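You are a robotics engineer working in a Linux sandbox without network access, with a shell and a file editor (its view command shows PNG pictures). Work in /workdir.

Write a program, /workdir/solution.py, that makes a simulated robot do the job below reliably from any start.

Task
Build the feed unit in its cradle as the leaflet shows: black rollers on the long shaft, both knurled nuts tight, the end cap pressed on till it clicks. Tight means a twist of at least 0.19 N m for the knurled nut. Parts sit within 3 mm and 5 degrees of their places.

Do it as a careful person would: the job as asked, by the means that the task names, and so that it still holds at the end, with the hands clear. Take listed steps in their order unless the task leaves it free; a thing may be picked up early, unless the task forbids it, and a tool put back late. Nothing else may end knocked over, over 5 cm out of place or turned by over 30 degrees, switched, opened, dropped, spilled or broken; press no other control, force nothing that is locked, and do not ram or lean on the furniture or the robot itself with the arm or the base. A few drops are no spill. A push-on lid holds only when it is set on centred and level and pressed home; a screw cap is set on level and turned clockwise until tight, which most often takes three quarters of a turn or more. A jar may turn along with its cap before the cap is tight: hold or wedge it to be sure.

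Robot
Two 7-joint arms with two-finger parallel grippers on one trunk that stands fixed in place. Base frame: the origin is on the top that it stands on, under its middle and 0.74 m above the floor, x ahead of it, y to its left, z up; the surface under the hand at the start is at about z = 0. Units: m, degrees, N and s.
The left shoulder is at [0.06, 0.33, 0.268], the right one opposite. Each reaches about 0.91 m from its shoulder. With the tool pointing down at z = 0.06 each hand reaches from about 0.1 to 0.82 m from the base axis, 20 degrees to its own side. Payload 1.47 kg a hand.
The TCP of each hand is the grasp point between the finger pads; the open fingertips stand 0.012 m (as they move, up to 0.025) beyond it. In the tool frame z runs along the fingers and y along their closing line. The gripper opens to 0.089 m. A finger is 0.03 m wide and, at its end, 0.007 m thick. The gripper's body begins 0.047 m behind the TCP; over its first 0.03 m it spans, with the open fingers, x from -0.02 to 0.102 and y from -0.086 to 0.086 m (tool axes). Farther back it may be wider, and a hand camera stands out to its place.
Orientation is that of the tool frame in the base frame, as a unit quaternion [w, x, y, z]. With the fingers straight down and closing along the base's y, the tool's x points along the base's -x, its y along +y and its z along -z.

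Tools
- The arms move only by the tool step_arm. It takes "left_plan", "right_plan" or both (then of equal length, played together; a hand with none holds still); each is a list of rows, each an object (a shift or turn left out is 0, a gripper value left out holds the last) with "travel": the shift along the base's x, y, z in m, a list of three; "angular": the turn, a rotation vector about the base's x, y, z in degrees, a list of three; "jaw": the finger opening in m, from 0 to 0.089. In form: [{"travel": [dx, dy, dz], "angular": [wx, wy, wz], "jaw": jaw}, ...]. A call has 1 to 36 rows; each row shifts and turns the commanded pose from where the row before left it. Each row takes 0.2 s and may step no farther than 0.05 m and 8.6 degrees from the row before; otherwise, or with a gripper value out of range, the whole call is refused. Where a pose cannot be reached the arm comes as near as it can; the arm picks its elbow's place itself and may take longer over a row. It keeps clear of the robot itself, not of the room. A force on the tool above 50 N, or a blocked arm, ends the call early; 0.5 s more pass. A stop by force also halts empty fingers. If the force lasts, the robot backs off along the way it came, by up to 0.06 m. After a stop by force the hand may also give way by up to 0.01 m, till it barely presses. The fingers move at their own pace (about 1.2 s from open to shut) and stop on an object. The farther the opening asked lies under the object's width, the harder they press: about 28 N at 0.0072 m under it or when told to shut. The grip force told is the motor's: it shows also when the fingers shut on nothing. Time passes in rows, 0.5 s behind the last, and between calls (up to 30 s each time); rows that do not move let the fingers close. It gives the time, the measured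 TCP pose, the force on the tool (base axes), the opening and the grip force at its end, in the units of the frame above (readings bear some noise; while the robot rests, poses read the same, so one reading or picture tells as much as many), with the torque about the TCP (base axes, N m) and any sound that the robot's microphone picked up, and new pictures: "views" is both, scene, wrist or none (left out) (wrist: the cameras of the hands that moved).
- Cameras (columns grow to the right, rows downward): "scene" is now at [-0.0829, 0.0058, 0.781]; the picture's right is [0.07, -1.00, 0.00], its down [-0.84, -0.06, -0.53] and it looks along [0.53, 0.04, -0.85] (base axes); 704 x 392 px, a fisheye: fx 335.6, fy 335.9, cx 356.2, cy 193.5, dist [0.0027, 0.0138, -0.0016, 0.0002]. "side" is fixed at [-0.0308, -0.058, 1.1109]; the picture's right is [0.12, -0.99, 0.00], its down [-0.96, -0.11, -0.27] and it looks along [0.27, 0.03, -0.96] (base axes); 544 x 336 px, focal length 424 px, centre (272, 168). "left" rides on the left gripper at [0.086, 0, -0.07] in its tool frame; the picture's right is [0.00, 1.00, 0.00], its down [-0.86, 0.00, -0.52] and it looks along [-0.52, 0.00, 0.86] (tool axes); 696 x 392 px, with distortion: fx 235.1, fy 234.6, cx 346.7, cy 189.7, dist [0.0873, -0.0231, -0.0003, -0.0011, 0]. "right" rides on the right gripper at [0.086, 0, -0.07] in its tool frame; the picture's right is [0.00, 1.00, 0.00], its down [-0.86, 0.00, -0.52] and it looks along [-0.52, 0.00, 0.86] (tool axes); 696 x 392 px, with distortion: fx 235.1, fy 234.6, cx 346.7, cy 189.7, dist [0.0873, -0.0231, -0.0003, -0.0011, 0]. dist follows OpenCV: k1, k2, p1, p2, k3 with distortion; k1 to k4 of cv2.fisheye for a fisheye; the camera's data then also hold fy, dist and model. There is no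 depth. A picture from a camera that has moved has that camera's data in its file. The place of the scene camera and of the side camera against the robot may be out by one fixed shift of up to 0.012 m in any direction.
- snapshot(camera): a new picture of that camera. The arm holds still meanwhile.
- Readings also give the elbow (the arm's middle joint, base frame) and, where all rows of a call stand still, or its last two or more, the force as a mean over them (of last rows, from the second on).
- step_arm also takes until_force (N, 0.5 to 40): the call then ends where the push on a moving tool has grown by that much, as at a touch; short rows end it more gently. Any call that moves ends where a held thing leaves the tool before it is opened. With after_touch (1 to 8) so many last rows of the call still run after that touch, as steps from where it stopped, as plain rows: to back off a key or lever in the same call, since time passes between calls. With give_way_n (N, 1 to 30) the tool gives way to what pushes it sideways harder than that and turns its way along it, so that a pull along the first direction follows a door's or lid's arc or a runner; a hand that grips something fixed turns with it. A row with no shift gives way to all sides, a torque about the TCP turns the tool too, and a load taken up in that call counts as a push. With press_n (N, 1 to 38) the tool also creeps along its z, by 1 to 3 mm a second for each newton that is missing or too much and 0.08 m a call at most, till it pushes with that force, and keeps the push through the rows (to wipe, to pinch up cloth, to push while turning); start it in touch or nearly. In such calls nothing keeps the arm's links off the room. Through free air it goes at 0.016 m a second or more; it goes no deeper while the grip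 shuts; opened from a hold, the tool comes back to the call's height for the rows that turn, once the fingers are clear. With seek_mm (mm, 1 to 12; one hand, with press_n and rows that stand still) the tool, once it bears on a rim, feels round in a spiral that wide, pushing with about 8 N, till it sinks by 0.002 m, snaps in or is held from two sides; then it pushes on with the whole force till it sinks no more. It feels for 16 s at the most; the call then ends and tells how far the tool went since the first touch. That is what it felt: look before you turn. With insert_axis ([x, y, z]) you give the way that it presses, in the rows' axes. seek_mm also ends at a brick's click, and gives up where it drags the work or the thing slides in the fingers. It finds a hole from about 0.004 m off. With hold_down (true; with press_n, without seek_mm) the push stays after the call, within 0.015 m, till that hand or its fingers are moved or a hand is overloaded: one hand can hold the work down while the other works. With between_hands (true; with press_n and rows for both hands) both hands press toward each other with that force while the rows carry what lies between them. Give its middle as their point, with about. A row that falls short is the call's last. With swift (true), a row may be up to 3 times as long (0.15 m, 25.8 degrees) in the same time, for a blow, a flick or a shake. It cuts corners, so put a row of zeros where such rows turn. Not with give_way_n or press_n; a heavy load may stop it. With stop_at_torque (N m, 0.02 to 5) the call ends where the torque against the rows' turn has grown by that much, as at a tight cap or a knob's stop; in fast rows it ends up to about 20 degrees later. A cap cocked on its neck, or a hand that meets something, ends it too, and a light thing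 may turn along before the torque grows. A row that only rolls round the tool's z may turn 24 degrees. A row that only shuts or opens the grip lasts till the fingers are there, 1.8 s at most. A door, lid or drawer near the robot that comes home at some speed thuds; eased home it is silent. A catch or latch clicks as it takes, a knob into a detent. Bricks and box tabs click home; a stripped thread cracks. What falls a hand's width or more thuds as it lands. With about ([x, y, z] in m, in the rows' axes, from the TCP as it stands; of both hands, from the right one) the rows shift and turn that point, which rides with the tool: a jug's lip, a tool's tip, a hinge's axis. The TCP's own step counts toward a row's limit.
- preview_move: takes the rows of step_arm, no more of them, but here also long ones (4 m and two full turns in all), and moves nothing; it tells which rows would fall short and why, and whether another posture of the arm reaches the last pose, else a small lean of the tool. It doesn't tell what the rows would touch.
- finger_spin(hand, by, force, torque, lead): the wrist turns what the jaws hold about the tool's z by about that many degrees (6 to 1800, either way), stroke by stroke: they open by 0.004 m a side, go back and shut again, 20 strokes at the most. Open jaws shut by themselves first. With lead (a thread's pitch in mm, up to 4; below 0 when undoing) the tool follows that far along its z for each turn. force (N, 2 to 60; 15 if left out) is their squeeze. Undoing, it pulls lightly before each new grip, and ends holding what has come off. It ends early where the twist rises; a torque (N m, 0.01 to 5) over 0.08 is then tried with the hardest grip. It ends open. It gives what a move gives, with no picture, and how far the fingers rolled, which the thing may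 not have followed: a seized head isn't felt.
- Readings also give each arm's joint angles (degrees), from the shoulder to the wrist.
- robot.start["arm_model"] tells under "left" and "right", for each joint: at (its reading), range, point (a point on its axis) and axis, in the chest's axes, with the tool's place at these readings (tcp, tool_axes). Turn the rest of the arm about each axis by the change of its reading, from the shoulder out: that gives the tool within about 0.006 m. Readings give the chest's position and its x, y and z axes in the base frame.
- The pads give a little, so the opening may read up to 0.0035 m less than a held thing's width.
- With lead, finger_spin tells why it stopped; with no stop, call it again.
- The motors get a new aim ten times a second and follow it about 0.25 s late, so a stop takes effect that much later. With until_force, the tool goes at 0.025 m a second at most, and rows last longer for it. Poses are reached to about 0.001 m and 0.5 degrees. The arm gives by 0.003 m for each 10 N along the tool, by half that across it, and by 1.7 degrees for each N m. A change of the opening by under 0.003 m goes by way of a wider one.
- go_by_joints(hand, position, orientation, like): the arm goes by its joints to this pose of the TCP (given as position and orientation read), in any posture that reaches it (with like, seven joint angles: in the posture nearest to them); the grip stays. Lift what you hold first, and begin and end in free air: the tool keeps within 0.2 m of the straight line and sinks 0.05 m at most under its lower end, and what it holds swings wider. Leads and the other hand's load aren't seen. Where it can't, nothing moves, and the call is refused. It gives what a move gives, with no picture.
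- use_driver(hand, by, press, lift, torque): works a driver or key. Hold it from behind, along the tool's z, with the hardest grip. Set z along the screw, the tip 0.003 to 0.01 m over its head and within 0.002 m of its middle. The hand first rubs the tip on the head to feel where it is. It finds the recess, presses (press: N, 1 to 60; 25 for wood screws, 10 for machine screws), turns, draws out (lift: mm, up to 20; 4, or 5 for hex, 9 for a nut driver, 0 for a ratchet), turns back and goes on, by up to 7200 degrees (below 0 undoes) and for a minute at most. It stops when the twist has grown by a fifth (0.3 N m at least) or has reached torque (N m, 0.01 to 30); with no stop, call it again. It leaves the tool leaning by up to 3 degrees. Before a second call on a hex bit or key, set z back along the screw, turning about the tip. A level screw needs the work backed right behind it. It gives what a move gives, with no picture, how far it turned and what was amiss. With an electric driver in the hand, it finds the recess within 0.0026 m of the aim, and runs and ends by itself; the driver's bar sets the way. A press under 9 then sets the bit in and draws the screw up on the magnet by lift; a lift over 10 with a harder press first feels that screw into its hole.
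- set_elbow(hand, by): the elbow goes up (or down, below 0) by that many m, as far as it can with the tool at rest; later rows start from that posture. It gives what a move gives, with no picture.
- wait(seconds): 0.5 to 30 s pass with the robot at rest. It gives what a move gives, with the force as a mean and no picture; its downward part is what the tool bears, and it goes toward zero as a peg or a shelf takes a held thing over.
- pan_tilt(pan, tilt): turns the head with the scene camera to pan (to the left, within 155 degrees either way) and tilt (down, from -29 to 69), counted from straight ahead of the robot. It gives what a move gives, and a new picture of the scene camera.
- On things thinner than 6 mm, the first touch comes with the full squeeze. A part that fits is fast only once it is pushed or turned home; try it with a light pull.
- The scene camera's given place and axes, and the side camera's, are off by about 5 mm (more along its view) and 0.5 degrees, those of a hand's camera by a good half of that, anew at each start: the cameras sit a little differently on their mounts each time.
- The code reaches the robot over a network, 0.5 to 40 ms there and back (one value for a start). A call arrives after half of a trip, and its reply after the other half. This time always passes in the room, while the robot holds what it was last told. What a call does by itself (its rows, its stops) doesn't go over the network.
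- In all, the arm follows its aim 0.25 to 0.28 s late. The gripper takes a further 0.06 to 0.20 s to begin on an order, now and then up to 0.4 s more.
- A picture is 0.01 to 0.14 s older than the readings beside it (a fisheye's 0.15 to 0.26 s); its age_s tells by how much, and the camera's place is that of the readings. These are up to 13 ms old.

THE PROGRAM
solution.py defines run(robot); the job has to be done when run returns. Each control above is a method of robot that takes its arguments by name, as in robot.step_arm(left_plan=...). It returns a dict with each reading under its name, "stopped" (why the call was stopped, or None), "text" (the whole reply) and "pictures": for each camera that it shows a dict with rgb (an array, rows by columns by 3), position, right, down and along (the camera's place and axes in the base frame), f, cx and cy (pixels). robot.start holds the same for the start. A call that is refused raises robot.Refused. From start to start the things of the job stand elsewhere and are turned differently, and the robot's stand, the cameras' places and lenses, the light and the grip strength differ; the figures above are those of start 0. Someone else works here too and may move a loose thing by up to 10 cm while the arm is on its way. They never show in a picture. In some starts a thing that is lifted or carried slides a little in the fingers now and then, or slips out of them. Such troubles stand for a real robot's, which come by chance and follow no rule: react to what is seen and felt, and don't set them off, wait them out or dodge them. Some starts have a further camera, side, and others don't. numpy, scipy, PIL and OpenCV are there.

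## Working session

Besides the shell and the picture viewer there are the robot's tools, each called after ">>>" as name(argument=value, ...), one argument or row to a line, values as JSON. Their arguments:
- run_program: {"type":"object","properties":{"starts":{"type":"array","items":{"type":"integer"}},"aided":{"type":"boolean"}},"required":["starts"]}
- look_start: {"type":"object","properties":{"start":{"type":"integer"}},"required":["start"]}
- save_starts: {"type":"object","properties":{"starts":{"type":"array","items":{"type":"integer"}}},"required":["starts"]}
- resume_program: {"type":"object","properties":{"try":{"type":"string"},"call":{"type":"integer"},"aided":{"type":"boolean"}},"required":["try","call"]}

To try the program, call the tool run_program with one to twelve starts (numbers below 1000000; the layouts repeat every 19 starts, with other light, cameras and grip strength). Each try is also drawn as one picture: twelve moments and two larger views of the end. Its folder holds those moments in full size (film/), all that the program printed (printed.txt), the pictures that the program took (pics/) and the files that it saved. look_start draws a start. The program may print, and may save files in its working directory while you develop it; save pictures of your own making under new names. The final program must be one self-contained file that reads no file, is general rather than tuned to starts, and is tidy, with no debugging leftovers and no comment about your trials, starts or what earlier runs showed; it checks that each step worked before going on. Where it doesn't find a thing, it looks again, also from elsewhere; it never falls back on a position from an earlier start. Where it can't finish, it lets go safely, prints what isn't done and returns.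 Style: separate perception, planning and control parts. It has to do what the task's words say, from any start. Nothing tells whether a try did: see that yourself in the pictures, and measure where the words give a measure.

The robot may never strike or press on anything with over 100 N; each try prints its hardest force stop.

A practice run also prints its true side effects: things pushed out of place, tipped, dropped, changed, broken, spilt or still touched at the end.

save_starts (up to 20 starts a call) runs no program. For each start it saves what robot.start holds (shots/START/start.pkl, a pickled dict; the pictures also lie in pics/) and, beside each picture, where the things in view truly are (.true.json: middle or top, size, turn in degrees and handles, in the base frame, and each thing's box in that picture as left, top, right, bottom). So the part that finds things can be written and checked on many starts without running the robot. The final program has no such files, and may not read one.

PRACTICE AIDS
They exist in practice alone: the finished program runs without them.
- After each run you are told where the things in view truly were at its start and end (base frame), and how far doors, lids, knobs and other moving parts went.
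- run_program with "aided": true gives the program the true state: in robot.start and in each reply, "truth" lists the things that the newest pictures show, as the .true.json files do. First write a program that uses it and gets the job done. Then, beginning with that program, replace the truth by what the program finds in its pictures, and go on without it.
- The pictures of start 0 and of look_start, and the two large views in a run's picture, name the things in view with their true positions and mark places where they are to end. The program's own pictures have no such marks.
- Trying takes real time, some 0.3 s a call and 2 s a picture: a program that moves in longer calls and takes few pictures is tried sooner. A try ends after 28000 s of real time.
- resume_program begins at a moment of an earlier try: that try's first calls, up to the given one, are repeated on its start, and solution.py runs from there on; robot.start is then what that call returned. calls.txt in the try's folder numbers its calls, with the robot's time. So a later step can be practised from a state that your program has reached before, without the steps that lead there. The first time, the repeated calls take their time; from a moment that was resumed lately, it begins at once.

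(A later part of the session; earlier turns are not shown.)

View /workdir/pics/m.png

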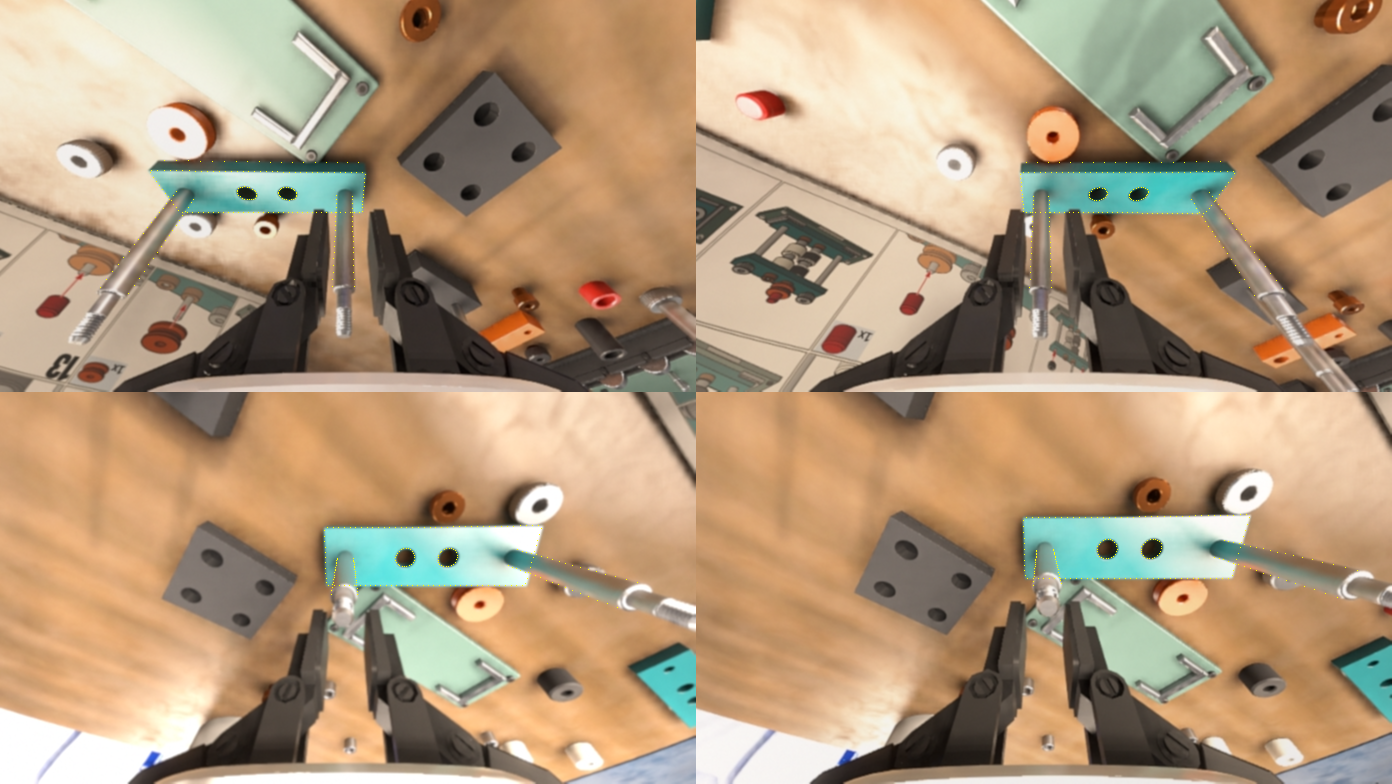

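```bash
cd /workdir/dev; wc src/*; cat src/a_head.py src/b_see.py | head -c 29000
```

```text
  129   841  5847 src/a_head.py
  687  4663 36689 src/b_see.py
  539  3759 29214 src/c_plan.py
  526  2643 25518 src/d_act.py
 1881 11906 97268 total
"""Builds the feed unit in its cradle, step by step as its leaflet shows.

The file has four parts: the dimensions of the kit and the robot, perception (fitting the parts' outlines to the
hand cameras' pictures), planning (grasps, free spots and paths) and control (moves, fits and the order of the steps).
Lengths are in metres and angles in degrees, in the robot's base frame unless said otherwise.
"""
import contextlib
import copy
import functools
import itertools
from collections import namedtuple

import cv2
import numpy as np
from scipy.spatial.transform import Rotation

MM = 0.001
UP = np.array([0.0, 0.0, 1.0])
UPSIDE_DOWN = np.diag([-1.0, 1.0, -1.0])


# ======================================================================================================================
# Dimensions
# ======================================================================================================================

class Round:
    """A turned part: a stack of cylinders, each given as (radius, from height, to height) in mm, and its bore."""

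    def __init__(self, name, steps, bore=0.0, open_ends=2):
        self.name = name
        self.steps = np.array(steps) * MM
        self.bore = bore * MM
        self.radius = self.steps[:, 0].max()
        self.height = self.steps[-1, 2]
        self.size = max(self.height, 2 * self.radius)
        self.hull = np.array([(0, 0, z, radius) for radius, *ends in self.steps for z in ends])
        self.mouths = [0.0, self.height][:open_ends if bore else 0]
        self.slender = self.height > 8 * self.radius
        self.reversible = len(self.mouths) == 2 and self.steps[0, 0] == self.steps[-1, 0]
        self.tips_at = np.degrees(np.arctan2(self.steps[0, 0], 0.62 * self.height))


class Slab:
    """A flat part. Holes are (along, across, radius) and posts (along, across, top, radius), in mm."""

    def __init__(self, name, length, width, height, holes=(), posts=()):
        self.name = name
        self.length, self.width, self.height = length * MM, width * MM, height * MM
        self.holes = np.reshape(holes, (-1, 3)) * MM
        self.posts = np.reshape(posts, (-1, 4)) * MM
        self.size = np.hypot(self.length, self.width)
        self.radius = self.size / 2
        self.corners = np.array([[1, 1, 0], [-1, 1, 0], [-1, -1, 0], [1, -1, 0]]) * [self.length / 2, self.width / 2, 0]
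        self.hull = np.r_[[(x, y, z, 0) for x, y, _ in self.corners for z in (0, self.height)], self.posts]
        self.slender, self.reversible, self.tips_at = False, not posts, 38.0


BUSH = Round("flanged bush", [(6.7, 0, 10), (10, 10, 18)], 4.2)
SPACER = Round("spacer sleeve", [(8.5, 0, 12)], 5.4)
BLACK_ROLLER = Round("black roller", [(15, 0, 20)], 5.2)
WHITE_ROLLER = Round("white roller", [(15, 0, 20)], 5.2)
NUT = Round("knurled nut", [(8, 0, 5), (13, 5, 14)], 4.0)
PULLEY = Round("belt pulley", [(18, 0, 3), (14.5, 3, 11), (18, 11, 14)], 4.2)
CAP = Round("end cap", [(8.1, 0, 14)], 4.1, open_ends=1)
LONG_SHAFT = Round("long shaft", [(4, 0, 17), (5, 17, 83), (4, 83, 126.5)])
SHORT_SHAFT = Round("short shaft", [(4, 0, 17), (5, 17, 83), (4, 83, 102)])
FRAME = Slab("lower frame", 150, 44, 11.6, [(-15.5, 0, 7), (15.5, 0, 7)], [(-60, 0, 108, 6), (60, 0, 108, 6)])
PLATE = Slab("top plate", 150, 44, 10, [(-15.5, 0, 7), (15.5, 0, 7), (-60, 0, 4.3), (60, 0, 4.3)])
CRADLE = Slab("cradle", 199.5, 75.5, 8, [(a, b, 4.4) for a in (-92, 92) for b in (-29, 29)],
              [(way * a, b, 16, 4) for way in (-1, 1) for a in range(48, 80, 6) for b in (-26, 26)])
HOLDER = Slab("shaft holder", 88, 36, 22)
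BLOCK = Slab("bush block", 76, 76, 12, [(a, b, 7) for a in (-22.5, 22.5) for b in (-22.5, 22.5)])
ROD_END = Round("end of a shaft or post", [(4, 0, 10)])
SMALL_PARTS = BUSH, SPACER, BLACK_ROLLER, WHITE_ROLLER, NUT, PULLEY, CAP
LEAFLET_WIDTH, LEAFLET_HEIGHT, LEAFLET_LEAN = 0.43, 0.255, 0.62
CRADLE_COLOUR = np.array([150.0, 181.0, 169.0])
HOLDER_SOCKET, HOLDER_FLOOR, POST_SHOULDER = 24 * MM, 5 * MM, 87 * MM
NUT_PITCH_MM, NUT_TORQUE = 1.25, 0.28
UNFASTENED_LIFT = {NUT: 7.5 * MM, CAP: 2 * MM}

# The leaflet's steps. Each part goes to a place along the cradle (to the left of its middle). Its underside first
# meets something at the height "entry", can catch for the last time at "catch" and is home at "seat".
Step = namedtuple("Step", "kind along entry catch seat")
STEPS = [Step(kind, *np.array(lengths) * MM) for kind, *lengths in [
    (FRAME, 0, 15.5, 15.5, 8),
    (BUSH, 15.5, 20, 20, 10), (BUSH, -15.5, 20, 20, 10),
    (LONG_SHAFT, 15.5, 28, 28, 10), (SHORT_SHAFT, -15.5, 28, 28, 10),
    (SPACER, 15.5, 136.5, 93, 28), (SPACER, -15.5, 112, 93, 28),
    (BLACK_ROLLER, 15.5, 136.5, 93, 40), (WHITE_ROLLER, -15.5, 112, 93, 40),
    (SPACER, 15.5, 136.5, 93, 60), (SPACER, -15.5, 112, 93, 60),
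    (BLACK_ROLLER, 15.5, 136.5, 93, 72), (WHITE_ROLLER, -15.5, 112, 93, 72),
    (PLATE, 0, 136.5, 105, 95),
    (BUSH, 15.5, 136.5, 105, 95), (BUSH, -15.5, 112, 105, 95),
    (NUT, 60, 116, 116, 105), (NUT, -60, 116, 116, 105),
    (PULLEY, 15.5, 136.5, 136.5, 113),
    (CAP, 15.5, 136.5, 136.5, 127.7)]]


def turn_z(angle):
    cos, sin = np.cos(np.radians(angle)), np.sin(np.radians(angle))
    return np.array([[cos, -sin, 0], [sin, cos, 0], [0, 0, 1]])


def turn_y(angle):
    cos, sin = np.cos(np.radians(angle)), np.sin(np.radians(angle))
    return np.array([[cos, 0, sin], [0, 1, 0], [-sin, 0, cos]])


def heading(vector):
    return np.degrees(np.arctan2(vector[1], vector[0]))


def wrap(angle, period=360):
    return (angle + period / 2) % period - period / 2


def unit(vectors):
    return vectors / (np.linalg.norm(vectors, axis=-1, keepdims=True) + 1e-12)


def apart(a, b):
    """The distance between two points as seen from above."""
    return np.hypot(a[0] - b[0], a[1] - b[1])


def at_height(point, z):
    return np.array([point[0], point[1], z])


# ======================================================================================================================
# Perception
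# ======================================================================================================================

class Thing:
    """A part and its pose: the middle of its underside and its axes."""

    def __init__(self, kind, place, axes=np.eye(3), score=0.0):
        self.kind, self.place, self.axes, self.score = kind, np.array(place, float), axes, score

    @property
    def yaw(self):
        return heading(self.axes[:, 0])

    @classmethod
    def centred(cls, kind, middle, axes, score=0.0):
        return cls(kind, middle - axes[:, 2] * kind.height / 2, axes, score)

    @property
    def middle(self):
        return self.point(up=self.kind.height / 2)

    @property
    def lean(self):
        return float(np.degrees(np.arccos(np.clip(self.axes[2, 2], -1, 1))))

    def extent(self):
        """The heights of the lowest and the highest point."""
        heights = self.place[2] + self.kind.hull[:, :3] @ self.axes[2]
        spread = self.kind.hull[:, 3] * np.hypot(*self.axes[:2, 2])
        return (heights - spread).min(), (heights + spread).max()

    def point(self, along=0.0, across=0.0, up=0.0):
        return self.place + self.axes @ [along, across, up]

    def moved(self, dx=0.0, dy=0.0, dyaw=0.0):
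        return Thing(self.kind, self.place + [dx, dy, 0], turn_z(dyaw) @ self.axes if dyaw else self.axes, self.score)


def edge_field(rgb):
    """For each pixel a complex number: the strength of the edge there, from 0 to 1, at twice its normal's angle."""
    dx, dy = (cv2.Sobel(rgb, cv2.CV_32F, *order) / 4 for order in ((1, 0), (0, 1)))
    xx, yy, xy = (np.einsum("ijk,ijk->ij", a, b) for a, b in ((dx, dx), (dy, dy), (dx, dy)))
    return (xx - yy + 2j * xy) / (xx + yy + 12 ** 2)


class View:
    """A hand camera's picture."""

    def __init__(self, picture, mount=np.zeros(6), gains=np.ones(3)):
        self.raw = picture["rgb"]
        u, _, vt = np.linalg.svd(np.array([picture["right"], picture["down"], picture["along"]], float).T)
        self.stated = np.array(picture["position"], float), u @ vt
        self.focal = np.array([picture["f"], picture.get("fy", picture["f"])])
        self.centre = np.array([picture["cx"], picture["cy"]])
        self.distortion = np.array(picture.get("dist", np.zeros(5)), float)
        self.rgb = self.eye = self.axes = self.earlier = None
        self.remount(mount)
        self.balance(gains)

    def balance(self, gains):
        self.rgb = np.minimum(self.raw * gains, 255).astype(np.float32)

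    def remount(self, mount):
        """Corrects the camera's stated pose by a shift and a turn in its own axes."""
        eye, axes = self.stated
        self.eye, self.axes = eye + axes @ mount[:3], axes @ Rotation.from_rotvec(mount[3:]).as_matrix()

    def project(self, points):
        local = (np.asarray(points) - self.eye) @ self.axes
        depth = np.maximum(local[..., 2], 1e-3)
        x, y = local[..., 0] / depth, local[..., 1] / depth
        k1, k2, p1, p2, k3 = self.distortion
        r2 = np.minimum(x * x + y * y, 3.0)
        gain = 1 + r2 * (k1 + r2 * (k2 + r2 * k3))
        bent = np.stack([x * gain + 2 * p1 * x * y + p2 * (r2 + 2 * x * x),
                         y * gain + 2 * p2 * x * y + p1 * (r2 + 2 * y * y)], -1)
        return bent * self.focal + self.centre

    def shows(self, points, past_fingers=True):
        """Which points lie in the picture and, if asked, clear of the open fingers."""
        pixels = self.project(points)
        inside = np.all((pixels > 3) & (pixels < np.array(self.rgb.shape[1::-1]) - 4), axis=-1)
        x, y = np.moveaxis((pixels - self.centre) / self.focal, -1, 0)
        fingers = (y > 0.12) & (abs(x) > 0.34) & (abs(x) < 0.50 + 0.9 * y) | (y > 0.75)
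        return inside & ~fingers if past_fingers else inside

    def overlooks(self, points):
        """Which points show steeply enough from above to be judged."""
        rays = np.asarray(points) - self.eye
        return self.shows(points) & (np.linalg.norm(rays[..., :2], axis=-1) < -1.3 * rays[..., 2])

    def changes(self):
        """From 0 to 1 for each pixel: how much it differs from an earlier view from the same place, if there is one."""
        if self.earlier is None:
            return np.ones(self.rgb.shape[:2], np.float32)
        now, then = (np.log(cv2.GaussianBlur(view.rgb, (0, 0), 0.8) + 20) for view in (self, self.earlier))
        then, square = then + np.median(now - then, axis=(0, 1)), np.ones((5, 5))
        beyond = np.maximum(now - cv2.dilate(then, square), cv2.erode(then, square) - now).max(axis=-1)
        return cv2.dilate(np.clip(beyond / 0.12 - 0.4, 0, 1), square, iterations=2)

    def features(self):
        """For each pixel that has changed: its edge (two numbers) and how much it looks like bright steel."""
        edges = (edge_field(self.rgb) + edge_field(self.hues.rgb)) / 2
        steel = np.maximum(self.rgb.min(axis=-1) - 1.5 * np.ptp(self.rgb, axis=-1), 0) / 255
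        return np.dstack([edges.real, edges.imag, steel]) * self.changes[..., None]

    def hues(self):
        """The same view with the brightness taken out, so that gleams and shadows make no edges."""
        view = copy.copy(self)
        smooth = cv2.GaussianBlur(self.rgb, (0, 0), 0.6) + 8
        view.rgb = 300 * smooth / smooth.sum(axis=-1, keepdims=True)
        return view

    def sample(self, pixels):
        grid = pixels.reshape(-1, pixels.shape[-2], 2).astype(np.float32)
        values = cv2.remap(self.rgb, grid, None, cv2.INTER_CUBIC, borderMode=cv2.BORDER_REPLICATE)
        return values.reshape(pixels.shape[:-1] + (3,))

    def colours(self, points):
        return self.sample(self.project(points))

    def normals(self, points, tangents):
        along = unit(self.project(points + 1e-4 * tangents) - self.project(points))
        return np.stack([along[..., 1], -along[..., 0]], -1)

    def nearest_edges(self, points, tangents, reach):
        """For each outline point, the strongest edge within reach pixels across it: pixel, normal and strength."""
        pixels, normals = self.project(points), self.normals(points, tangents)
        offsets = np.arange(-reach - 1.0, reach + 1.01, 0.25)
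        profile = self.sample(pixels[:, None] + offsets[:, None] * normals[:, None])
        step = np.linalg.norm(profile[:, 6:] - profile[:, :-6], axis=-1)
        before, here, after, offsets = step[:, :-2], step[:, 1:-1], step[:, 2:], offsets[4:-4]
        peaks = here * ((here >= before) & (here > after))
        best = np.arange(len(points)), np.argmax(peaks * np.exp(-0.5 * (offsets / reach) ** 2), axis=1)
        bend = np.maximum(2 * here[best] - before[best] - after[best], 1e-6)
        found = offsets[best[1]] + np.clip(0.125 * (after[best] - before[best]) / bend, -0.125, 0.125)
        return pixels + found[:, None] * normals, normals, peaks[best]

    def edge_support(self, points, tangents):
        """From 0 to 1 for each outline point: how clearly an edge runs through it in the outline's direction."""
        pixels, normals = self.project(points), self.normals(points, tangents)
        along = normals[..., ::-1] * [1, -1]
        across_step, along_step = (np.linalg.norm(self.sample(pixels + d) - self.sample(pixels - d), axis=-1)
                                   for d in (normals, along))
        return np.maximum(across_step - along_step, 0) / (across_step + 12)


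def circle(radius, z=0.0, count=40, x=0.0, y=0.0):
    """Points and tangents of a level circle."""
    angles = np.linspace(0, 2 * np.pi, count, endpoint=False)
    cos, sin, zero = np.cos(angles), np.sin(angles), np.zeros(count)
    return np.stack([x + radius * cos, y + radius * sin, zero + z], 1), np.stack([-sin, cos, zero], 1)


def line(start, end, spacing):
    """Points and tangents of a straight edge."""
    start, end = np.array(start, float), np.array(end, float)
    count = max(1, int(np.linalg.norm(end - start) / spacing))
    return start + np.outer((np.arange(count) + 0.5) / count, end - start), np.tile(unit(end - start), (count, 1))


def joined(pieces):
    return tuple(np.concatenate(column) for column in zip(*pieces))


def flanks(radius, low, high, eye, spacing, x=0.0):
    """The two side edges of an upright cylinder as seen from eye."""
    side = radius * unit(np.array([-eye[1], eye[0] - x, 0.0]))
    return [line(sign * side + [x, 0, low], sign * side + [x, 0, high], spacing) for sign in (1, -1)]


def round_outline(kind, eye):
    """The edges of a turned part that show from eye, in the part's own frame."""
    points, tangents = joined([rims(kind)] + [edge for step in kind.steps for edge in flanks(*step, eye, 2 * MM)])
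    rays = unit(eye - points) + 1e-9
    radius, low, high = (kind.steps + 0.5 * MM * np.array([-1, 1, -1])).T[..., None]
    square, mixed = np.sum(rays[:, :2] ** 2, axis=1), np.sum(rays[:, :2] * points[:, :2], axis=1)
    root = np.sqrt(np.maximum(mixed ** 2 - square * (np.sum(points[:, :2] ** 2, axis=1) - radius ** 2), 0))
    ends = (np.array([low, high]) - points[:, 2]) / rays[:, 2]
    enters = np.maximum(np.maximum((-mixed - root) / square, ends.min(axis=0)), 0)
    visible = np.all(np.minimum((root - mixed) / square, ends.max(axis=0)) <= enters, axis=0)
    return points[visible], tangents[visible]


@functools.lru_cache(maxsize=None)
def rims(kind):
    """The round edges of a turned part: its bore's mouths and its outer corners."""
    chamfer = 0.2 * MM
    pieces = [circle(kind.bore, z, 24) for z in kind.mouths]
    radii = np.r_[0, kind.steps[:, 0], 0]
    for below, above, (radius, low, high) in zip(radii, radii[2:], kind.steps):
        pieces += [circle(radius - chamfer, z, 36)
                   for z, next_radius in ((low + chamfer, below), (high - chamfer, above)) if next_radius < radius]
    return joined(pieces)


def slab_outline(kind, eye):
    """The edges of a flat part that show from eye, in the part's own frame."""
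    near, far = (kind.height, 0.0) if eye[2] > 0 else (0.0, kind.height)
    pieces = [circle(radius, near, 24, x, y) for x, y, radius in kind.holes]
    for start, end in zip(kind.corners, np.roll(kind.corners, -1, axis=0)):
        pieces.append(line(start + near * UP, end + near * UP, 4 * MM))
        middle = (start + end) / 2
        if (eye - middle) @ unit(middle) > 0.3 * abs(eye[2]):
            pieces.append(line(start + far * UP, end + far * UP, 8 * MM))
    return joined(pieces)


def post_outline(eye):
    """The sides of the lower frame's posts as far as its base does not hide them from eye."""
    points, tangents = joined([edge for along, _, _, radius in FRAME.posts
                               for edge in flanks(radius, FRAME.height, POST_SHOULDER, eye, 4 * MM, along)])
    crossings = points + (eye - points) * points[:, 2:] / np.maximum(points[:, 2:] - eye[2], 1e-6)
    visible = (eye[2] > 0) | np.any(abs(crossings[:, :2]) > FRAME.corners[0, :2], axis=1)
    return points[visible], tangents[visible]


def outline(thing, view):
    """A thing's visible edges in its own frame."""
    eye = (view.eye - thing.place) @ thing.axes
    edges = (round_outline if isinstance(thing.kind, Round) else slab_outline)(thing.kind, eye)
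    return joined([edges, post_outline(eye)]) if thing.kind is FRAME and thing.lean > 3 else edges


def in_base(thing, edges):
    return thing.place + edges[0] @ thing.axes.T, edges[1] @ thing.axes.T


def match_edges(thing, view, reach, past_fingers=True):
    """Pairs a thing's outline with edges in the picture. Gives a function from a pose to the misfits in pixels."""
    edges = outline(thing, view)
    points, tangents = in_base(thing, edges)
    found, normals, strength = view.nearest_edges(points, tangents, reach)
    weights = strength / (strength + 20) * view.shows(points, past_fingers)
    return lambda posed: weights * np.sum((view.project(in_base(posed, edges)[0]) - found) * normals, axis=1)


def robust_step(misfit, values, tolerance):
    """One linearised step towards the values with the least misfit, giving little weight to outliers."""
    errors = misfit(values)
    slopes = np.stack([(misfit(values + nudge) - errors) / 0.02 for nudge in 0.02 * np.eye(len(values))], 1)
    step = np.zeros(len(values))
    for scale in tolerance * np.array([8, 4, 2, 1, 1, 1]):
        weighted = slopes.T / (1 + ((errors + slopes @ step) / scale) ** 2)
        step = -np.linalg.solve(weighted @ slopes + 0.01 * np.eye(len(values)), weighted @ errors)
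    return values + step


def fit_pose(views, pose_of, freedoms, reaches=(3, 2, 1.5), past_fingers=True):
    """Adjusts the values that pose_of turns into a Thing (in mm or degrees) until its outline lies on edges."""
    values = np.zeros(freedoms)
    for reach in reaches:
        misfits = [match_edges(pose_of(values), view, reach, past_fingers) for view in views]
        values = robust_step(lambda v: np.concatenate([misfit(pose_of(v)) for misfit in misfits]), values, 0.15 * reach)
    thing = pose_of(values)
    thing.score = np.mean([agreement(thing, view, past_fingers) for view in views])
    return thing


def agreement(thing, view, past_fingers=True):
    """From 0 to 1: how much of a thing's outline the picture bears out. Edges of one direction alone count for little."""
    points, tangents = in_base(thing, outline(thing, view))
    shown = view.shows(points, past_fingers)
    found, normals, strength = view.nearest_edges(points, tangents, 1.5)
    close = np.exp(-0.5 * np.sum((found - view.project(points)) ** 2, axis=1)) * (strength > 0)
    borne = np.linalg.det(normals.T * (close * view.edge_support(points, tangents) * shown) @ normals)
    return float(np.sqrt(abs(borne) / (np.linalg.det(normals.T @ normals) + 1e-6)) / max(shown.mean(), 0.7))


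def support(thing, view, shifts=np.zeros(3)):
    """From 0 to 1, for each of the shifts: how clearly edges run along the thing's outline when it is shifted so."""
    points, tangents = in_base(thing, outline(thing, view))
    return view.edge_support(points + shifts[..., None, :], tangents).mean(axis=-1)


def fit_on_table(thing, views, **options):
    """Refines where a thing stands, keeping its height."""
    if isinstance(thing.kind, Round):
        return fit_pose(views, lambda v: thing.moved(*v * MM), 2, **options)
    return fit_pose(views, lambda v: thing.moved(v[0] * MM, v[1] * MM, v[2]), 3, **options)


def seen_close(thing, view, reach=3 * MM):
    """Where a thing that is at or between the fingers shows, within reach of where it is thought to be."""
    shifts = lattice([-reach, -reach, 0], [reach, reach, 0], reach / 6)
    best = shifts[np.argmax(support(thing, view, shifts))]
    return fit_on_table(thing.moved(*best[:2]), [view], reaches=(2, 1.5), past_fingers=False)


def seen_at_seat(thing, view):
    """How well a view from across the cradle bears out a part in the unit. A bare bush has much a spacer's outline."""
    kind, seen = thing.kind, seen_close(thing, view, 1.5 * MM)
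    if kind is SPACER:
        ring = thing.place + circle((kind.radius + kind.bore) / 2, kind.height)[0]
        face = np.median(view.colours(ring[(ring - thing.place) @ at_height(view.eye - thing.place, 0) > 0]), axis=0) + 1
        seen.score *= not is_colour_of(BUSH, face, face)
    seen.score *= apart(seen.place, thing.place) < 3.5 * MM
    return seen


class EdgeMap:
    """The edges that several views show on the level plane at height z, as seen from straight above.

    Edges that truly lie on the plane add up over the views while all others wash out.
    """

    def __init__(self, views, z, cell, middle, half):
        counts = [cv2.getOptimalDFTSize(int(2 * h / cell)) for h in np.broadcast_to(half, 2)]
        ticks = [centre + cell * (np.arange(count) - count / 2) for centre, count in zip(middle, counts)]
        self.points, self.cell = np.stack(np.meshgrid(*ticks, z), -1)[:, :, 0].astype(np.float32), cell
        total, seen = 0, 0
        for view in views:
            valid = view.overlooks(self.points)
            total, seen = total + valid * edge_field(view.colours(self.points)), seen + valid
        self.spectrum = np.fft.fft2(total / np.maximum(seen, 1))

    def response(self, points, tangents):
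        """For each cell, how well the edges round it follow this level outline."""
        stencil = np.zeros(self.spectrum.shape, complex)
        columns, rows = np.round(points[:, :2] / self.cell).astype(int).T
        np.add.at(stencil, (rows, columns), (tangents[:, 1] - 1j * tangents[:, 0]) ** 2 / len(points))
        return np.fft.ifft2(self.spectrum * np.conj(np.fft.fft2(stencil))).real

    @staticmethod
    def peaks(response, least, count):
        tops = np.argwhere((response == cv2.dilate(response, np.ones((11, 11)))) & (response > least))
        return sorted(map(tuple, tops), key=lambda cell: -response[cell])[:count]


def median_colour(view, thing, edges):
    return np.median(view.colours(in_base(thing, edges)[0]), axis=0) + 1


def colour_gains(views, cradle):
    """The gains that take a camera's colour cast and dimness away, as judged by the cradle in its views."""
    gains = CRADLE_COLOUR / np.median([median_colour(view, cradle, circle(0.4 * CRADLE.width, CRADLE.height))
                                       for view in views], axis=0)
    return gains / min(gains.min(), 1)


def is_colour_of(kind, face, bench):
    """Whether a part of this kind could have that colour, judged against the bench where lightness matters."""
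    light, green, blue = face.mean() / bench.mean(), face[1] / face[0], face[2] / face[0]
    grey = 0.83 < green < 1.15 and 0.72 < blue < 1.25
    pale = light > 1.25 or face.mean() > 215
    return {FRAME: green > 1.25, PLATE: green > 1.25,
            BUSH: green < 0.9 and green - blue > 0.15,
            PULLEY: green - blue > 0.1,
            CAP: green < 0.82 and green - blue < 0.15,
            BLACK_ROLLER: grey and not pale,
            WHITE_ROLLER: grey and pale}.get(kind, grey and light > 0.65)


def colour_fits(thing, view):
    """Whether the top of an upright thing has its kind's colour, and a dark bore where there should be one."""
    kind = thing.kind
    bench = median_colour(view, thing, circle(kind.radius + 15 * MM))
    if isinstance(kind, Slab):
        face = median_colour(view, thing, circle(0.4 * kind.width, kind.height))
        greener = face[1] / face[0] - bench[1] / bench[0]
        return face.mean() < 1.1 * bench.mean() and face[1] < 1.2 * face[0] if kind in (HOLDER, BLOCK) else greener > 0.1
    face = median_colour(view, thing, circle((kind.radius + kind.bore) / 2, kind.height))
    hollow = median_colour(view, thing, circle(kind.bore / 2.5, kind.height)).mean() < 0.8 * face.mean()
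    return is_colour_of(kind, face, bench) and (kind is WHITE_ROLLER or hollow == (kind.height in kind.mouths))


def judged(thing, views):
    """Refines a candidate in the views that overlook it, and scores it by the better half of them."""
    views = [view for view in views if view.overlooks(thing.point(up=thing.kind.height))]
    fitting = [view for view in views if colour_fits(thing, view)]
    if not fitting:
        return Thing(thing.kind, thing.place, thing.axes)
    thing = fit_on_table(thing, fitting)
    scores = sorted((agreement(thing, view) * (1 if view in fitting else 0.4) for view in views), reverse=True)
    thing.score = np.mean(scores[:len(views) // 2 + 1])
    return thing


def best_apart(things):
    """The things, best first, without those that overlap a better one."""
    kept = []
    for thing in sorted(things, key=lambda t: -t.score):
        if all(apart(thing.place, other.place) > 0.8 * min(thing.kind.radius + other.kind.radius, 0.05) for other in kept):
            kept.append(thing)
    return kept


def find_round_parts(views, middle, half, kinds=SMALL_PARTS):
    """The small parts that stand upright on the bench within half of middle."""
    found = []
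    for height in {kind.height for kind in kinds}:
        edges = EdgeMap(views, height - 0.3 * MM, 1.2 * MM, middle, half)
        for kind in (kind for kind in kinds if kind.height == height):
            face = [circle(kind.radius, count=120)] + [circle(kind.bore, count=80)] * (kind.height in kind.mouths)
            found += [judged(Thing(kind, at_height(edges.points[cell], 0)), views)
                      for cell in edges.peaks(edges.response(*joined(face)), 0.2, 16)]
    return best_apart(thing for thing in found if thing.score > 0.28)


def find_slabs(views, kind, middle, half):
    """The flat parts of one kind that lie on the bench within half of middle."""
    edges = EdgeMap(views, kind.height, 2.5 * MM, middle, np.add(half, kind.radius))
    points, tangents = slab_outline(kind, UP)
    turns = [turn_z(yaw) for yaw in np.arange(0, 180, 2.5)]
    responses = np.array([edges.response(points @ turn.T, tangents @ turn.T) for turn in turns])
    best_turn = responses.argmax(axis=0)
    found = [judged(Thing(kind, at_height(edges.points[cell], 0), turns[best_turn[cell]]), views)
             for cell in edges.peaks(responses.max(axis=0), 0.25, 16 if kind is HOLDER else 6)]
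    return best_apart(thing for thing in found if thing.score > (0.3 if kind in (HOLDER, BLOCK) else 0.36))


def attitudes(yaws, pitches, rolls=(0,)):
    """Sets of axes for all combinations of the angles."""
    return list(Rotation.from_euler("ZYX", list(itertools.product(yaws, pitches, rolls)), degrees=True).as_matrix())


def directions(step, steepest=90):
    """Sets of axes whose third ones are about step degrees apart, up to steepest degrees above and below the level."""
    rises = np.linspace(-steepest, steepest, 1 + 2 * round(steepest / step))
    return [turn_z(yaw) @ turn_y(90 - rise) for rise in rises
            for yaw in np.linspace(0, 360, 1 + int(359 / step * np.cos(np.radians(rise))), endpoint=False)]


def lattice(low, high, cell):
    return np.stack(np.meshgrid(*(np.arange(a, b + cell / 2, cell) for a, b in zip(low, high))), -1).reshape(-1, len(low))


def outline_responses(things, view, middles, cell):
    """How well the picture bears out each thing's outline (rows) when it is shifted to each of the middles."""
    centre, shown = things[0].middle, view.shows(middles)
    if not shown.any():
        return np.zeros((len(things), len(middles))), shown
    pixel = (centre - view.eye) @ view.axes[:, 2] / view.focal[0]
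    scale = min(1.0, 1.4 * pixel / cell)
    margin = 2 + int(0.8 * things[0].kind.size * scale / pixel)
    pixels = np.round((view.project(np.where(shown[:, None], middles, middles[shown][0])) + 0.5) * scale - 0.5).astype(int)
    (left, top), (right, bottom) = pixels.min(axis=0), pixels.max(axis=0) + 2 * margin + 1
    field = cv2.resize(view.features, None, fx=scale, fy=scale, interpolation=cv2.INTER_AREA)
    field = np.pad(field, ((margin, margin + 1), (margin, margin + 1), (0, 0)))[top:bottom, left:right]
    responses = []
    for thing in things:
        points, tan
```

```bash
cd /workdir/dev; cat src/a_head.py src/b_see.py | tail -c +28950
```

```text
s = []
    for thing in things:
        points, tangents = in_base(thing, outline(thing, view))
        x, y = view.normals(points, tangents).T
        weights = np.c_[x * x - y * y, 2 * x * y, 0 * x] / len(points)
        if thing.kind.slender:
            axis = line(thing.place, thing.point(up=thing.kind.height), 2 * MM)[0]
            aside = 8 * MM * unit(np.cross(thing.axes[:, 2], centre - view.eye))
            points = np.concatenate([points, axis, axis + aside, axis - aside])
            weights = np.concatenate([weights, np.outer(np.repeat([0.6, -0.3, -0.3], len(axis)) / len(axis), [0, 0, 1])])
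        columns, rows = np.clip(np.round((view.project(points) - view.project(centre)) * scale), -margin, margin).T
        stencil = np.zeros((2 * margin + 1, 2 * margin + 1, 3), np.float32)
        np.add.at(stencil, (margin + rows.astype(int), margin + columns.astype(int)), weights)
        response = cv2.matchTemplate(field, stencil, cv2.TM_CCORR)
        responses.append(response[pixels[:, 1] - top, pixels[:, 0] - left] * shown)
    return np.array(responses), shown


def likely_poses(kind, views, middles, cell, axes, floors):
    """A part's best pose for each set of axes, best first. floors: how high it could rest at each of the middles."""
    things = [Thing.centred(kind, middles.mean(axis=0), attitude) for attitude in axes]
    total, seen = map(sum, zip(*(outline_responses(things, view, middles, cell) for view in views)))
    gaps = middles[:, 2] - np.array([thing.middle[2] - thing.extent()[0] for thing in things])[:, None]
    slack = 1.5 * MM + cell / 2
    scores = total / (seen + 1) * ((gaps > -slack) & (gaps < floors(middles) + slack))
    return [Thing.centred(kind, middles[scores[best].argmax()], axes[best], scores[best].max())
            for best in np.argsort(-scores.max(axis=1))[:20]]


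def fit_tumbled(thing, views, floors):
    """Refines a part's whole pose, and marks it down for the views that show another colour."""
    def pose_of(values):
        turn = Rotation.from_rotvec(np.r_[values[3:], 0][:3] * 2 * MM / kind.size).as_matrix()
        return Thing.centred(kind, thing.middle + values[:3] * MM, thing.axes @ turn)

    kind, views = thing.kind, [view for view in views if view.shows(thing.middle)]
    if len(views) < 2:
        return pose_of(np.zeros(5))
    fitted = fit_pose(views + [view.hues for view in views], pose_of, 5 if isinstance(kind, Round) else 6)
    if not -2.5 * MM < fitted.extent()[0] < floors(fitted.middle[None])[0] + 3.5 * MM:
        fitted.score *= 0.7 * (floors(fitted.middle[None])[0] >= 0)
    radius, low, high = max(kind.steps, key=lambda step: step[0]) if isinstance(kind, Round) else (kind.width / 2, 0, kind.height)
    surface = joined([circle(0.8 * radius, z, 16) for z in np.linspace(low, high, 4)])
    around = Thing(None, fitted.middle), circle(kind.size + 20 * MM)
    shade = 1.0 if kind in (BLACK_ROLLER, WHITE_ROLLER) else 0.6
    fitted.score *= 0.3 + 0.7 * np.sqrt(np.mean([
        is_colour_of(kind, median_colour(view, fitted, surface), shade * median_colour(view, *around)) for view in views]))
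    return fitted


def fit_shaft(rough, views, floors):
    """Refines a lying shaft's rough pose, and settles which end is which."""
    kind, cell = rough.kind, 1.5 * MM
    axes = rough.axes @ attitudes([0], np.arange(-9, 10, 1.5), np.arange(-4.5, 5, 1.5))
    middles = rough.middle + lattice([-6 * cell, -4 * cell, -12 * cell], [6 * cell, 4 * cell, 12 * cell], cell) @ rough.axes.T
    best = max((fit_tumbled(thing, views, floors) for way in (axes, axes @ UPSIDE_DOWN)
                for thing in likely_poses(kind, views, middles, cell, way, floors)[:3]), key=lambda thing: thing.score)
    either_way = [Thing.centred(kind, best.middle + slide * best.axes[:, 2], way, best.score)
                  for way in (best.axes, best.axes @ UPSIDE_DOWN) for slide in np.arange(-3, 3.1, 0.25) * MM]
    return max(either_way, key=lambda thing: sum(support(thing, view) for view in views))


def examine(guess, views, floors):
    """How a part lies near a guess at it, from close views that stand round it."""
    kind, cell = guess.kind, min(guess.kind.size / 20, 4 * MM)
    span = [0.4 * kind.size + 4 * MM] * 2 + [0.015]
    axes = directions(5, 25) if kind.slender else directions(15)
    if isinstance(kind, Slab):
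        span, axes = 0.032, attitudes(guess.yaw + np.arange(-8, 9, 4), range(-32, 33, 8), range(-120, 121, 20))
    rough = likely_poses(kind, views, lattice(guess.middle - span, guess.middle + span, cell), cell, axes, floors)
    if kind.slender:
        found = [fit_shaft(thing, views, floors) for thing in best_apart(rough)[:3]]
    else:
        found = [fit_tumbled(thing, views, floors) for thing in [guess] + rough[:12]]
    return max(found, key=lambda thing: thing.score)


def find_tumbled(kind, views, middle, half, floors):
    """Guesses at where a part lies, any way up, within half of middle; the likeliest first."""
    tile, cell = 0.08, max(2 * MM, kind.size / 35)
    axes = directions(4, 0)[:45] if kind.slender else directions(20, 0) + directions(45)
    if isinstance(kind, Slab):
        axes = attitudes(range(0, 180, 5), [0], (0, 100, -100) if kind is FRAME else (0, 50, -50))
    found = []
    for x, y in lattice(np.subtract(middle[:2], half) + tile / 2, np.add(middle[:2], half), tile):
        low, high = np.array([x - tile / 2, y - tile / 2, 4 * MM]), np.array([x + tile / 2, y + tile / 2, 4 * MM])
        high[2] += floors(lattice(low, high, 0.01)).max(initial=0) + np.clip(kind.radius, 10 * MM, 35 * MM)
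        over = sorted((view for view in views if view.overlooks(np.array([x, y, 0]))),
                      key=lambda view: np.linalg.norm(view.eye - [x, y, 0]))[:4]
        if len(over) > 1:
            for rough in best_apart(likely_poses(kind, over, lattice(low, high, cell), cell, axes, floors))[:3]:
                if rough.score > 0.04:
                    found.append(fit_tumbled(rough, over, floors))
                    found[-1].score = np.sqrt(found[-1].score * rough.score)
    return best_apart(found)


def upright_support(views, foot, radius, low, high):
    """From 0 to 1: how clearly the views show the sides of an upright rod between two heights."""
    supports = []
    for view in views:
        points, tangents = joined(flanks(radius, low, high, view.eye - foot, 2 * MM))
        if view.shows(foot + points).all():
            supports.append(view.edge_support(foot + points, tangents).mean())
    return np.mean(supports) if supports else 0.0


def frame_or_plate(thing, views):
    """The lower frame and the top plate share their outline; one has posts where the other has holes."""
    views = [view for view in views if view.overlooks(thing.place)]
    posts = np.mean([upright_support(views, thing.point(along), 4 * MM, 88 * MM, top) for along, _, top, _ in FRAME.posts])
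    mouths = in_base(thing, joined([circle(radius, PLATE.height, 24, along) for along, _, radius in PLATE.holes[2:]]))
    holes = np.mean(np.concatenate([view.edge_support(*mouths)[view.shows(mouths[0])] for view in views]))
    thing.kind = FRAME if posts > holes - 0.25 else PLATE
    return thing


def shafts_in(holder, views):
    """The shafts that stand in the holder."""
    shafts = []
    for foot in (holder.point(way * HOLDER_SOCKET, 0, HOLDER_FLOOR) for way in (1, -1)):
        body = upright_support(views, foot, SHORT_SHAFT.radius, 25 * MM, 80 * MM)
        top = upright_support(views, foot, ROD_END.radius, SHORT_SHAFT.height + 6 * MM, LONG_SHAFT.height)
        if body > 0.25:
            shafts.append(Thing(LONG_SHAFT if top > 0.55 * body else SHORT_SHAFT, foot, score=body))
    return shafts


def find_leaflet(views, cradle):
    """The middle of the leaflet's lower edge: where the bench behind the cradle gives way to pale card."""
    def paleness(inside, outside):
        steps = [np.tanh((view.colours(inside) - view.colours(outside)).mean(-1) / 40) * view.shows(inside)
                 for view in views]
        return np.mean(steps, axis=(0, 2))

    axes = turn_z(wrap(cradle.yaw - 90, 180))
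    ahead, left, _ = axes.T
    starts = cradle.place + np.outer(np.arange(0.10, 0.36, 2 * MM), ahead)
    edge = starts[:, None] + np.outer(np.linspace(-0.15, 0.15, 40), left)
    start = starts[np.argmax(paleness(edge + 3 * MM * ahead, edge - 4 * MM * ahead))]
    middles = start + np.outer(np.arange(-0.2, 0.2, 2 * MM), left)
    slope = middles[:, None] + np.outer(np.linspace(0.005, 0.12, 30), UP + LEAFLET_LEAN * ahead)
    sides = sum(paleness(slope + way * (LEAFLET_WIDTH / 2 - 3 * MM), slope + way * (LEAFLET_WIDTH / 2 + 5 * MM))
                for way in (left, -left))
    return Thing(None, middles[np.argmax(sides)], axes)


def calibrate(sightings, things, mount):
    """Finds how a camera sits on its mount, and refines the things, from their outlines in that camera's views.

    Each sighting is (view, index into things, the thing's pose as it seems in that view). Gives (mount, things).
    """
    views = {view for view, _, _ in sightings}

    def apply(values):
        for view in views:
            view.remount(values[:6] * MM)
        return [thing.moved(dx * MM, dy * MM, dyaw * isinstance(thing.kind, Slab))
                for thing, (dx, dy, dyaw) in zip(things, values[6:].reshape(-1, 3))]

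    def misfit(values):
        posed = apply(values)
        return np.concatenate([match(posed[index]) for match, (_, index, _) in zip(matches, sightings)]
                              + [0.03 * values[:6]])

    solution = np.r_[mount / MM, np.zeros(3 * len(things))]
    for reach in (3, 2, 1.5, 1.5):
        matches = [match_edges(seeming, view, reach) for view, _, seeming in sightings]
        solution = robust_step(misfit, solution, 0.15 * reach)
        refined = apply(solution)
        sightings = [(view, index, refined[index]) for view, index, _ in sightings]
    return solution[:6] * MM, refined


def at_rest(thing):
    """A fallen part's pose with the noise taken out: on the bench, and upright or level, where it nearly is."""
    kind, axes, lean = thing.kind, thing.axes, thing.lean
    if kind.reversible and lean > 90:
        axes, lean = axes @ UPSIDE_DOWN, 180 - lean
    if isinstance(kind, Round):
        nearly = abs(wrap(lean, 180)) < 14 or abs(axes[2, 2]) * kind.size < 3 * MM
        axes = turn_z(heading(axes[:, 2])) @ turn_y(90 * round(lean / 90) if nearly else lean)
    elif np.ptp(kind.corners @ axes[2]) < 5 * MM:
        axes = turn_z(thing.yaw)
    thing = Thing.centred(kind, thing.middle, axes, thing.score)
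    if thing.extent()[0] < 3.5 * MM:
        thing.place[2] -= thing.extent()[0]
    return thing


class Bench:
    """What is known to stand on the bench: fixtures and other people's things, the unit so far, and loose parts."""

    SPREAD = 0.36, 0.44

    def __init__(self, cradle):
        self.cradle = cradle if cradle.axes[1, 0] > 0 else cradle.moved(dyaw=180)
        self.fixtures, self.built, self.loose = [self.cradle], [], []

    @property
    def things(self):
        return self.fixtures + self.built + self.loose

    def in_place(self, step):
        return Thing(step.kind, self.cradle.point(step.along, 0, step.seat), self.cradle.axes)

    def lacks(self, kind):
        return sum(step.kind is kind for step in STEPS[len(self.built):]) > sum(part.kind is kind for part in self.loose)

    @property
    def lacking(self):
        return [kind for kind in dict.fromkeys(step.kind for step in STEPS) if self.lacks(kind)]

    def is_new(self, thing):
        """Whether a thing stands where nothing is known to be."""
        def covers(known):
            along, across, _ = np.abs((thing.middle - known.point(0 if known.kind else 0.1)) @ known.axes)
            if known.kind is None:
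                return along < 0.1 and across < LEAFLET_WIDTH / 2
            if isinstance(known.kind, Slab):
                return known.kind is not HOLDER and along < known.kind.length / 2 and across < known.kind.width / 2
            return apart(thing.middle, known.middle) < 0.012

        return not any(covers(known) for known in self.things)

    def update(self, views):
        """Renews the fixtures and forgets the parts that are gone. Gives the upright parts that are new, best first."""
        middle = self.cradle.place
        holders = find_slabs(views, HOLDER, middle, self.SPREAD) + [old for old in self.fixtures if old.kind is HOLDER]
        holders = [(shafts_in(holder, views), holder) for holder in holders]
        shafts, holder = max(holders, key=lambda pair: sum(shaft.score for shaft in pair[0]), default=([], None))
        fixtures = [find_leaflet(views, self.cradle)] + find_slabs(views, BLOCK, middle, self.SPREAD)[:1] + [holder] * bool(shafts)
        self.fixtures = fixtures + [old for old in self.fixtures if all(old.kind is not new.kind for new in fixtures)]
        found = (shafts + find_round_parts(views, middle, self.SPREAD)
                 + [frame_or_plate(slab, views) for slab in find_slabs(views, PLATE, middle, self.SPREAD)])

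        def still_there(part):
            seen = shafts if part.kind.slender else [judged(part, views)]
            return any(other.score > 0.22 and apart(other.place, part.place) < 4 * MM for other in seen)

        self.loose = [part for part in self.loose
                      if part.lean > 1 or sum(view.overlooks(part.place) for view in views) < 3 or still_there(part)]
        return sorted(filter(self.is_new, found), key=lambda part: 4 * max(0, apart(part.place, middle) - 0.36) - part.score)
```

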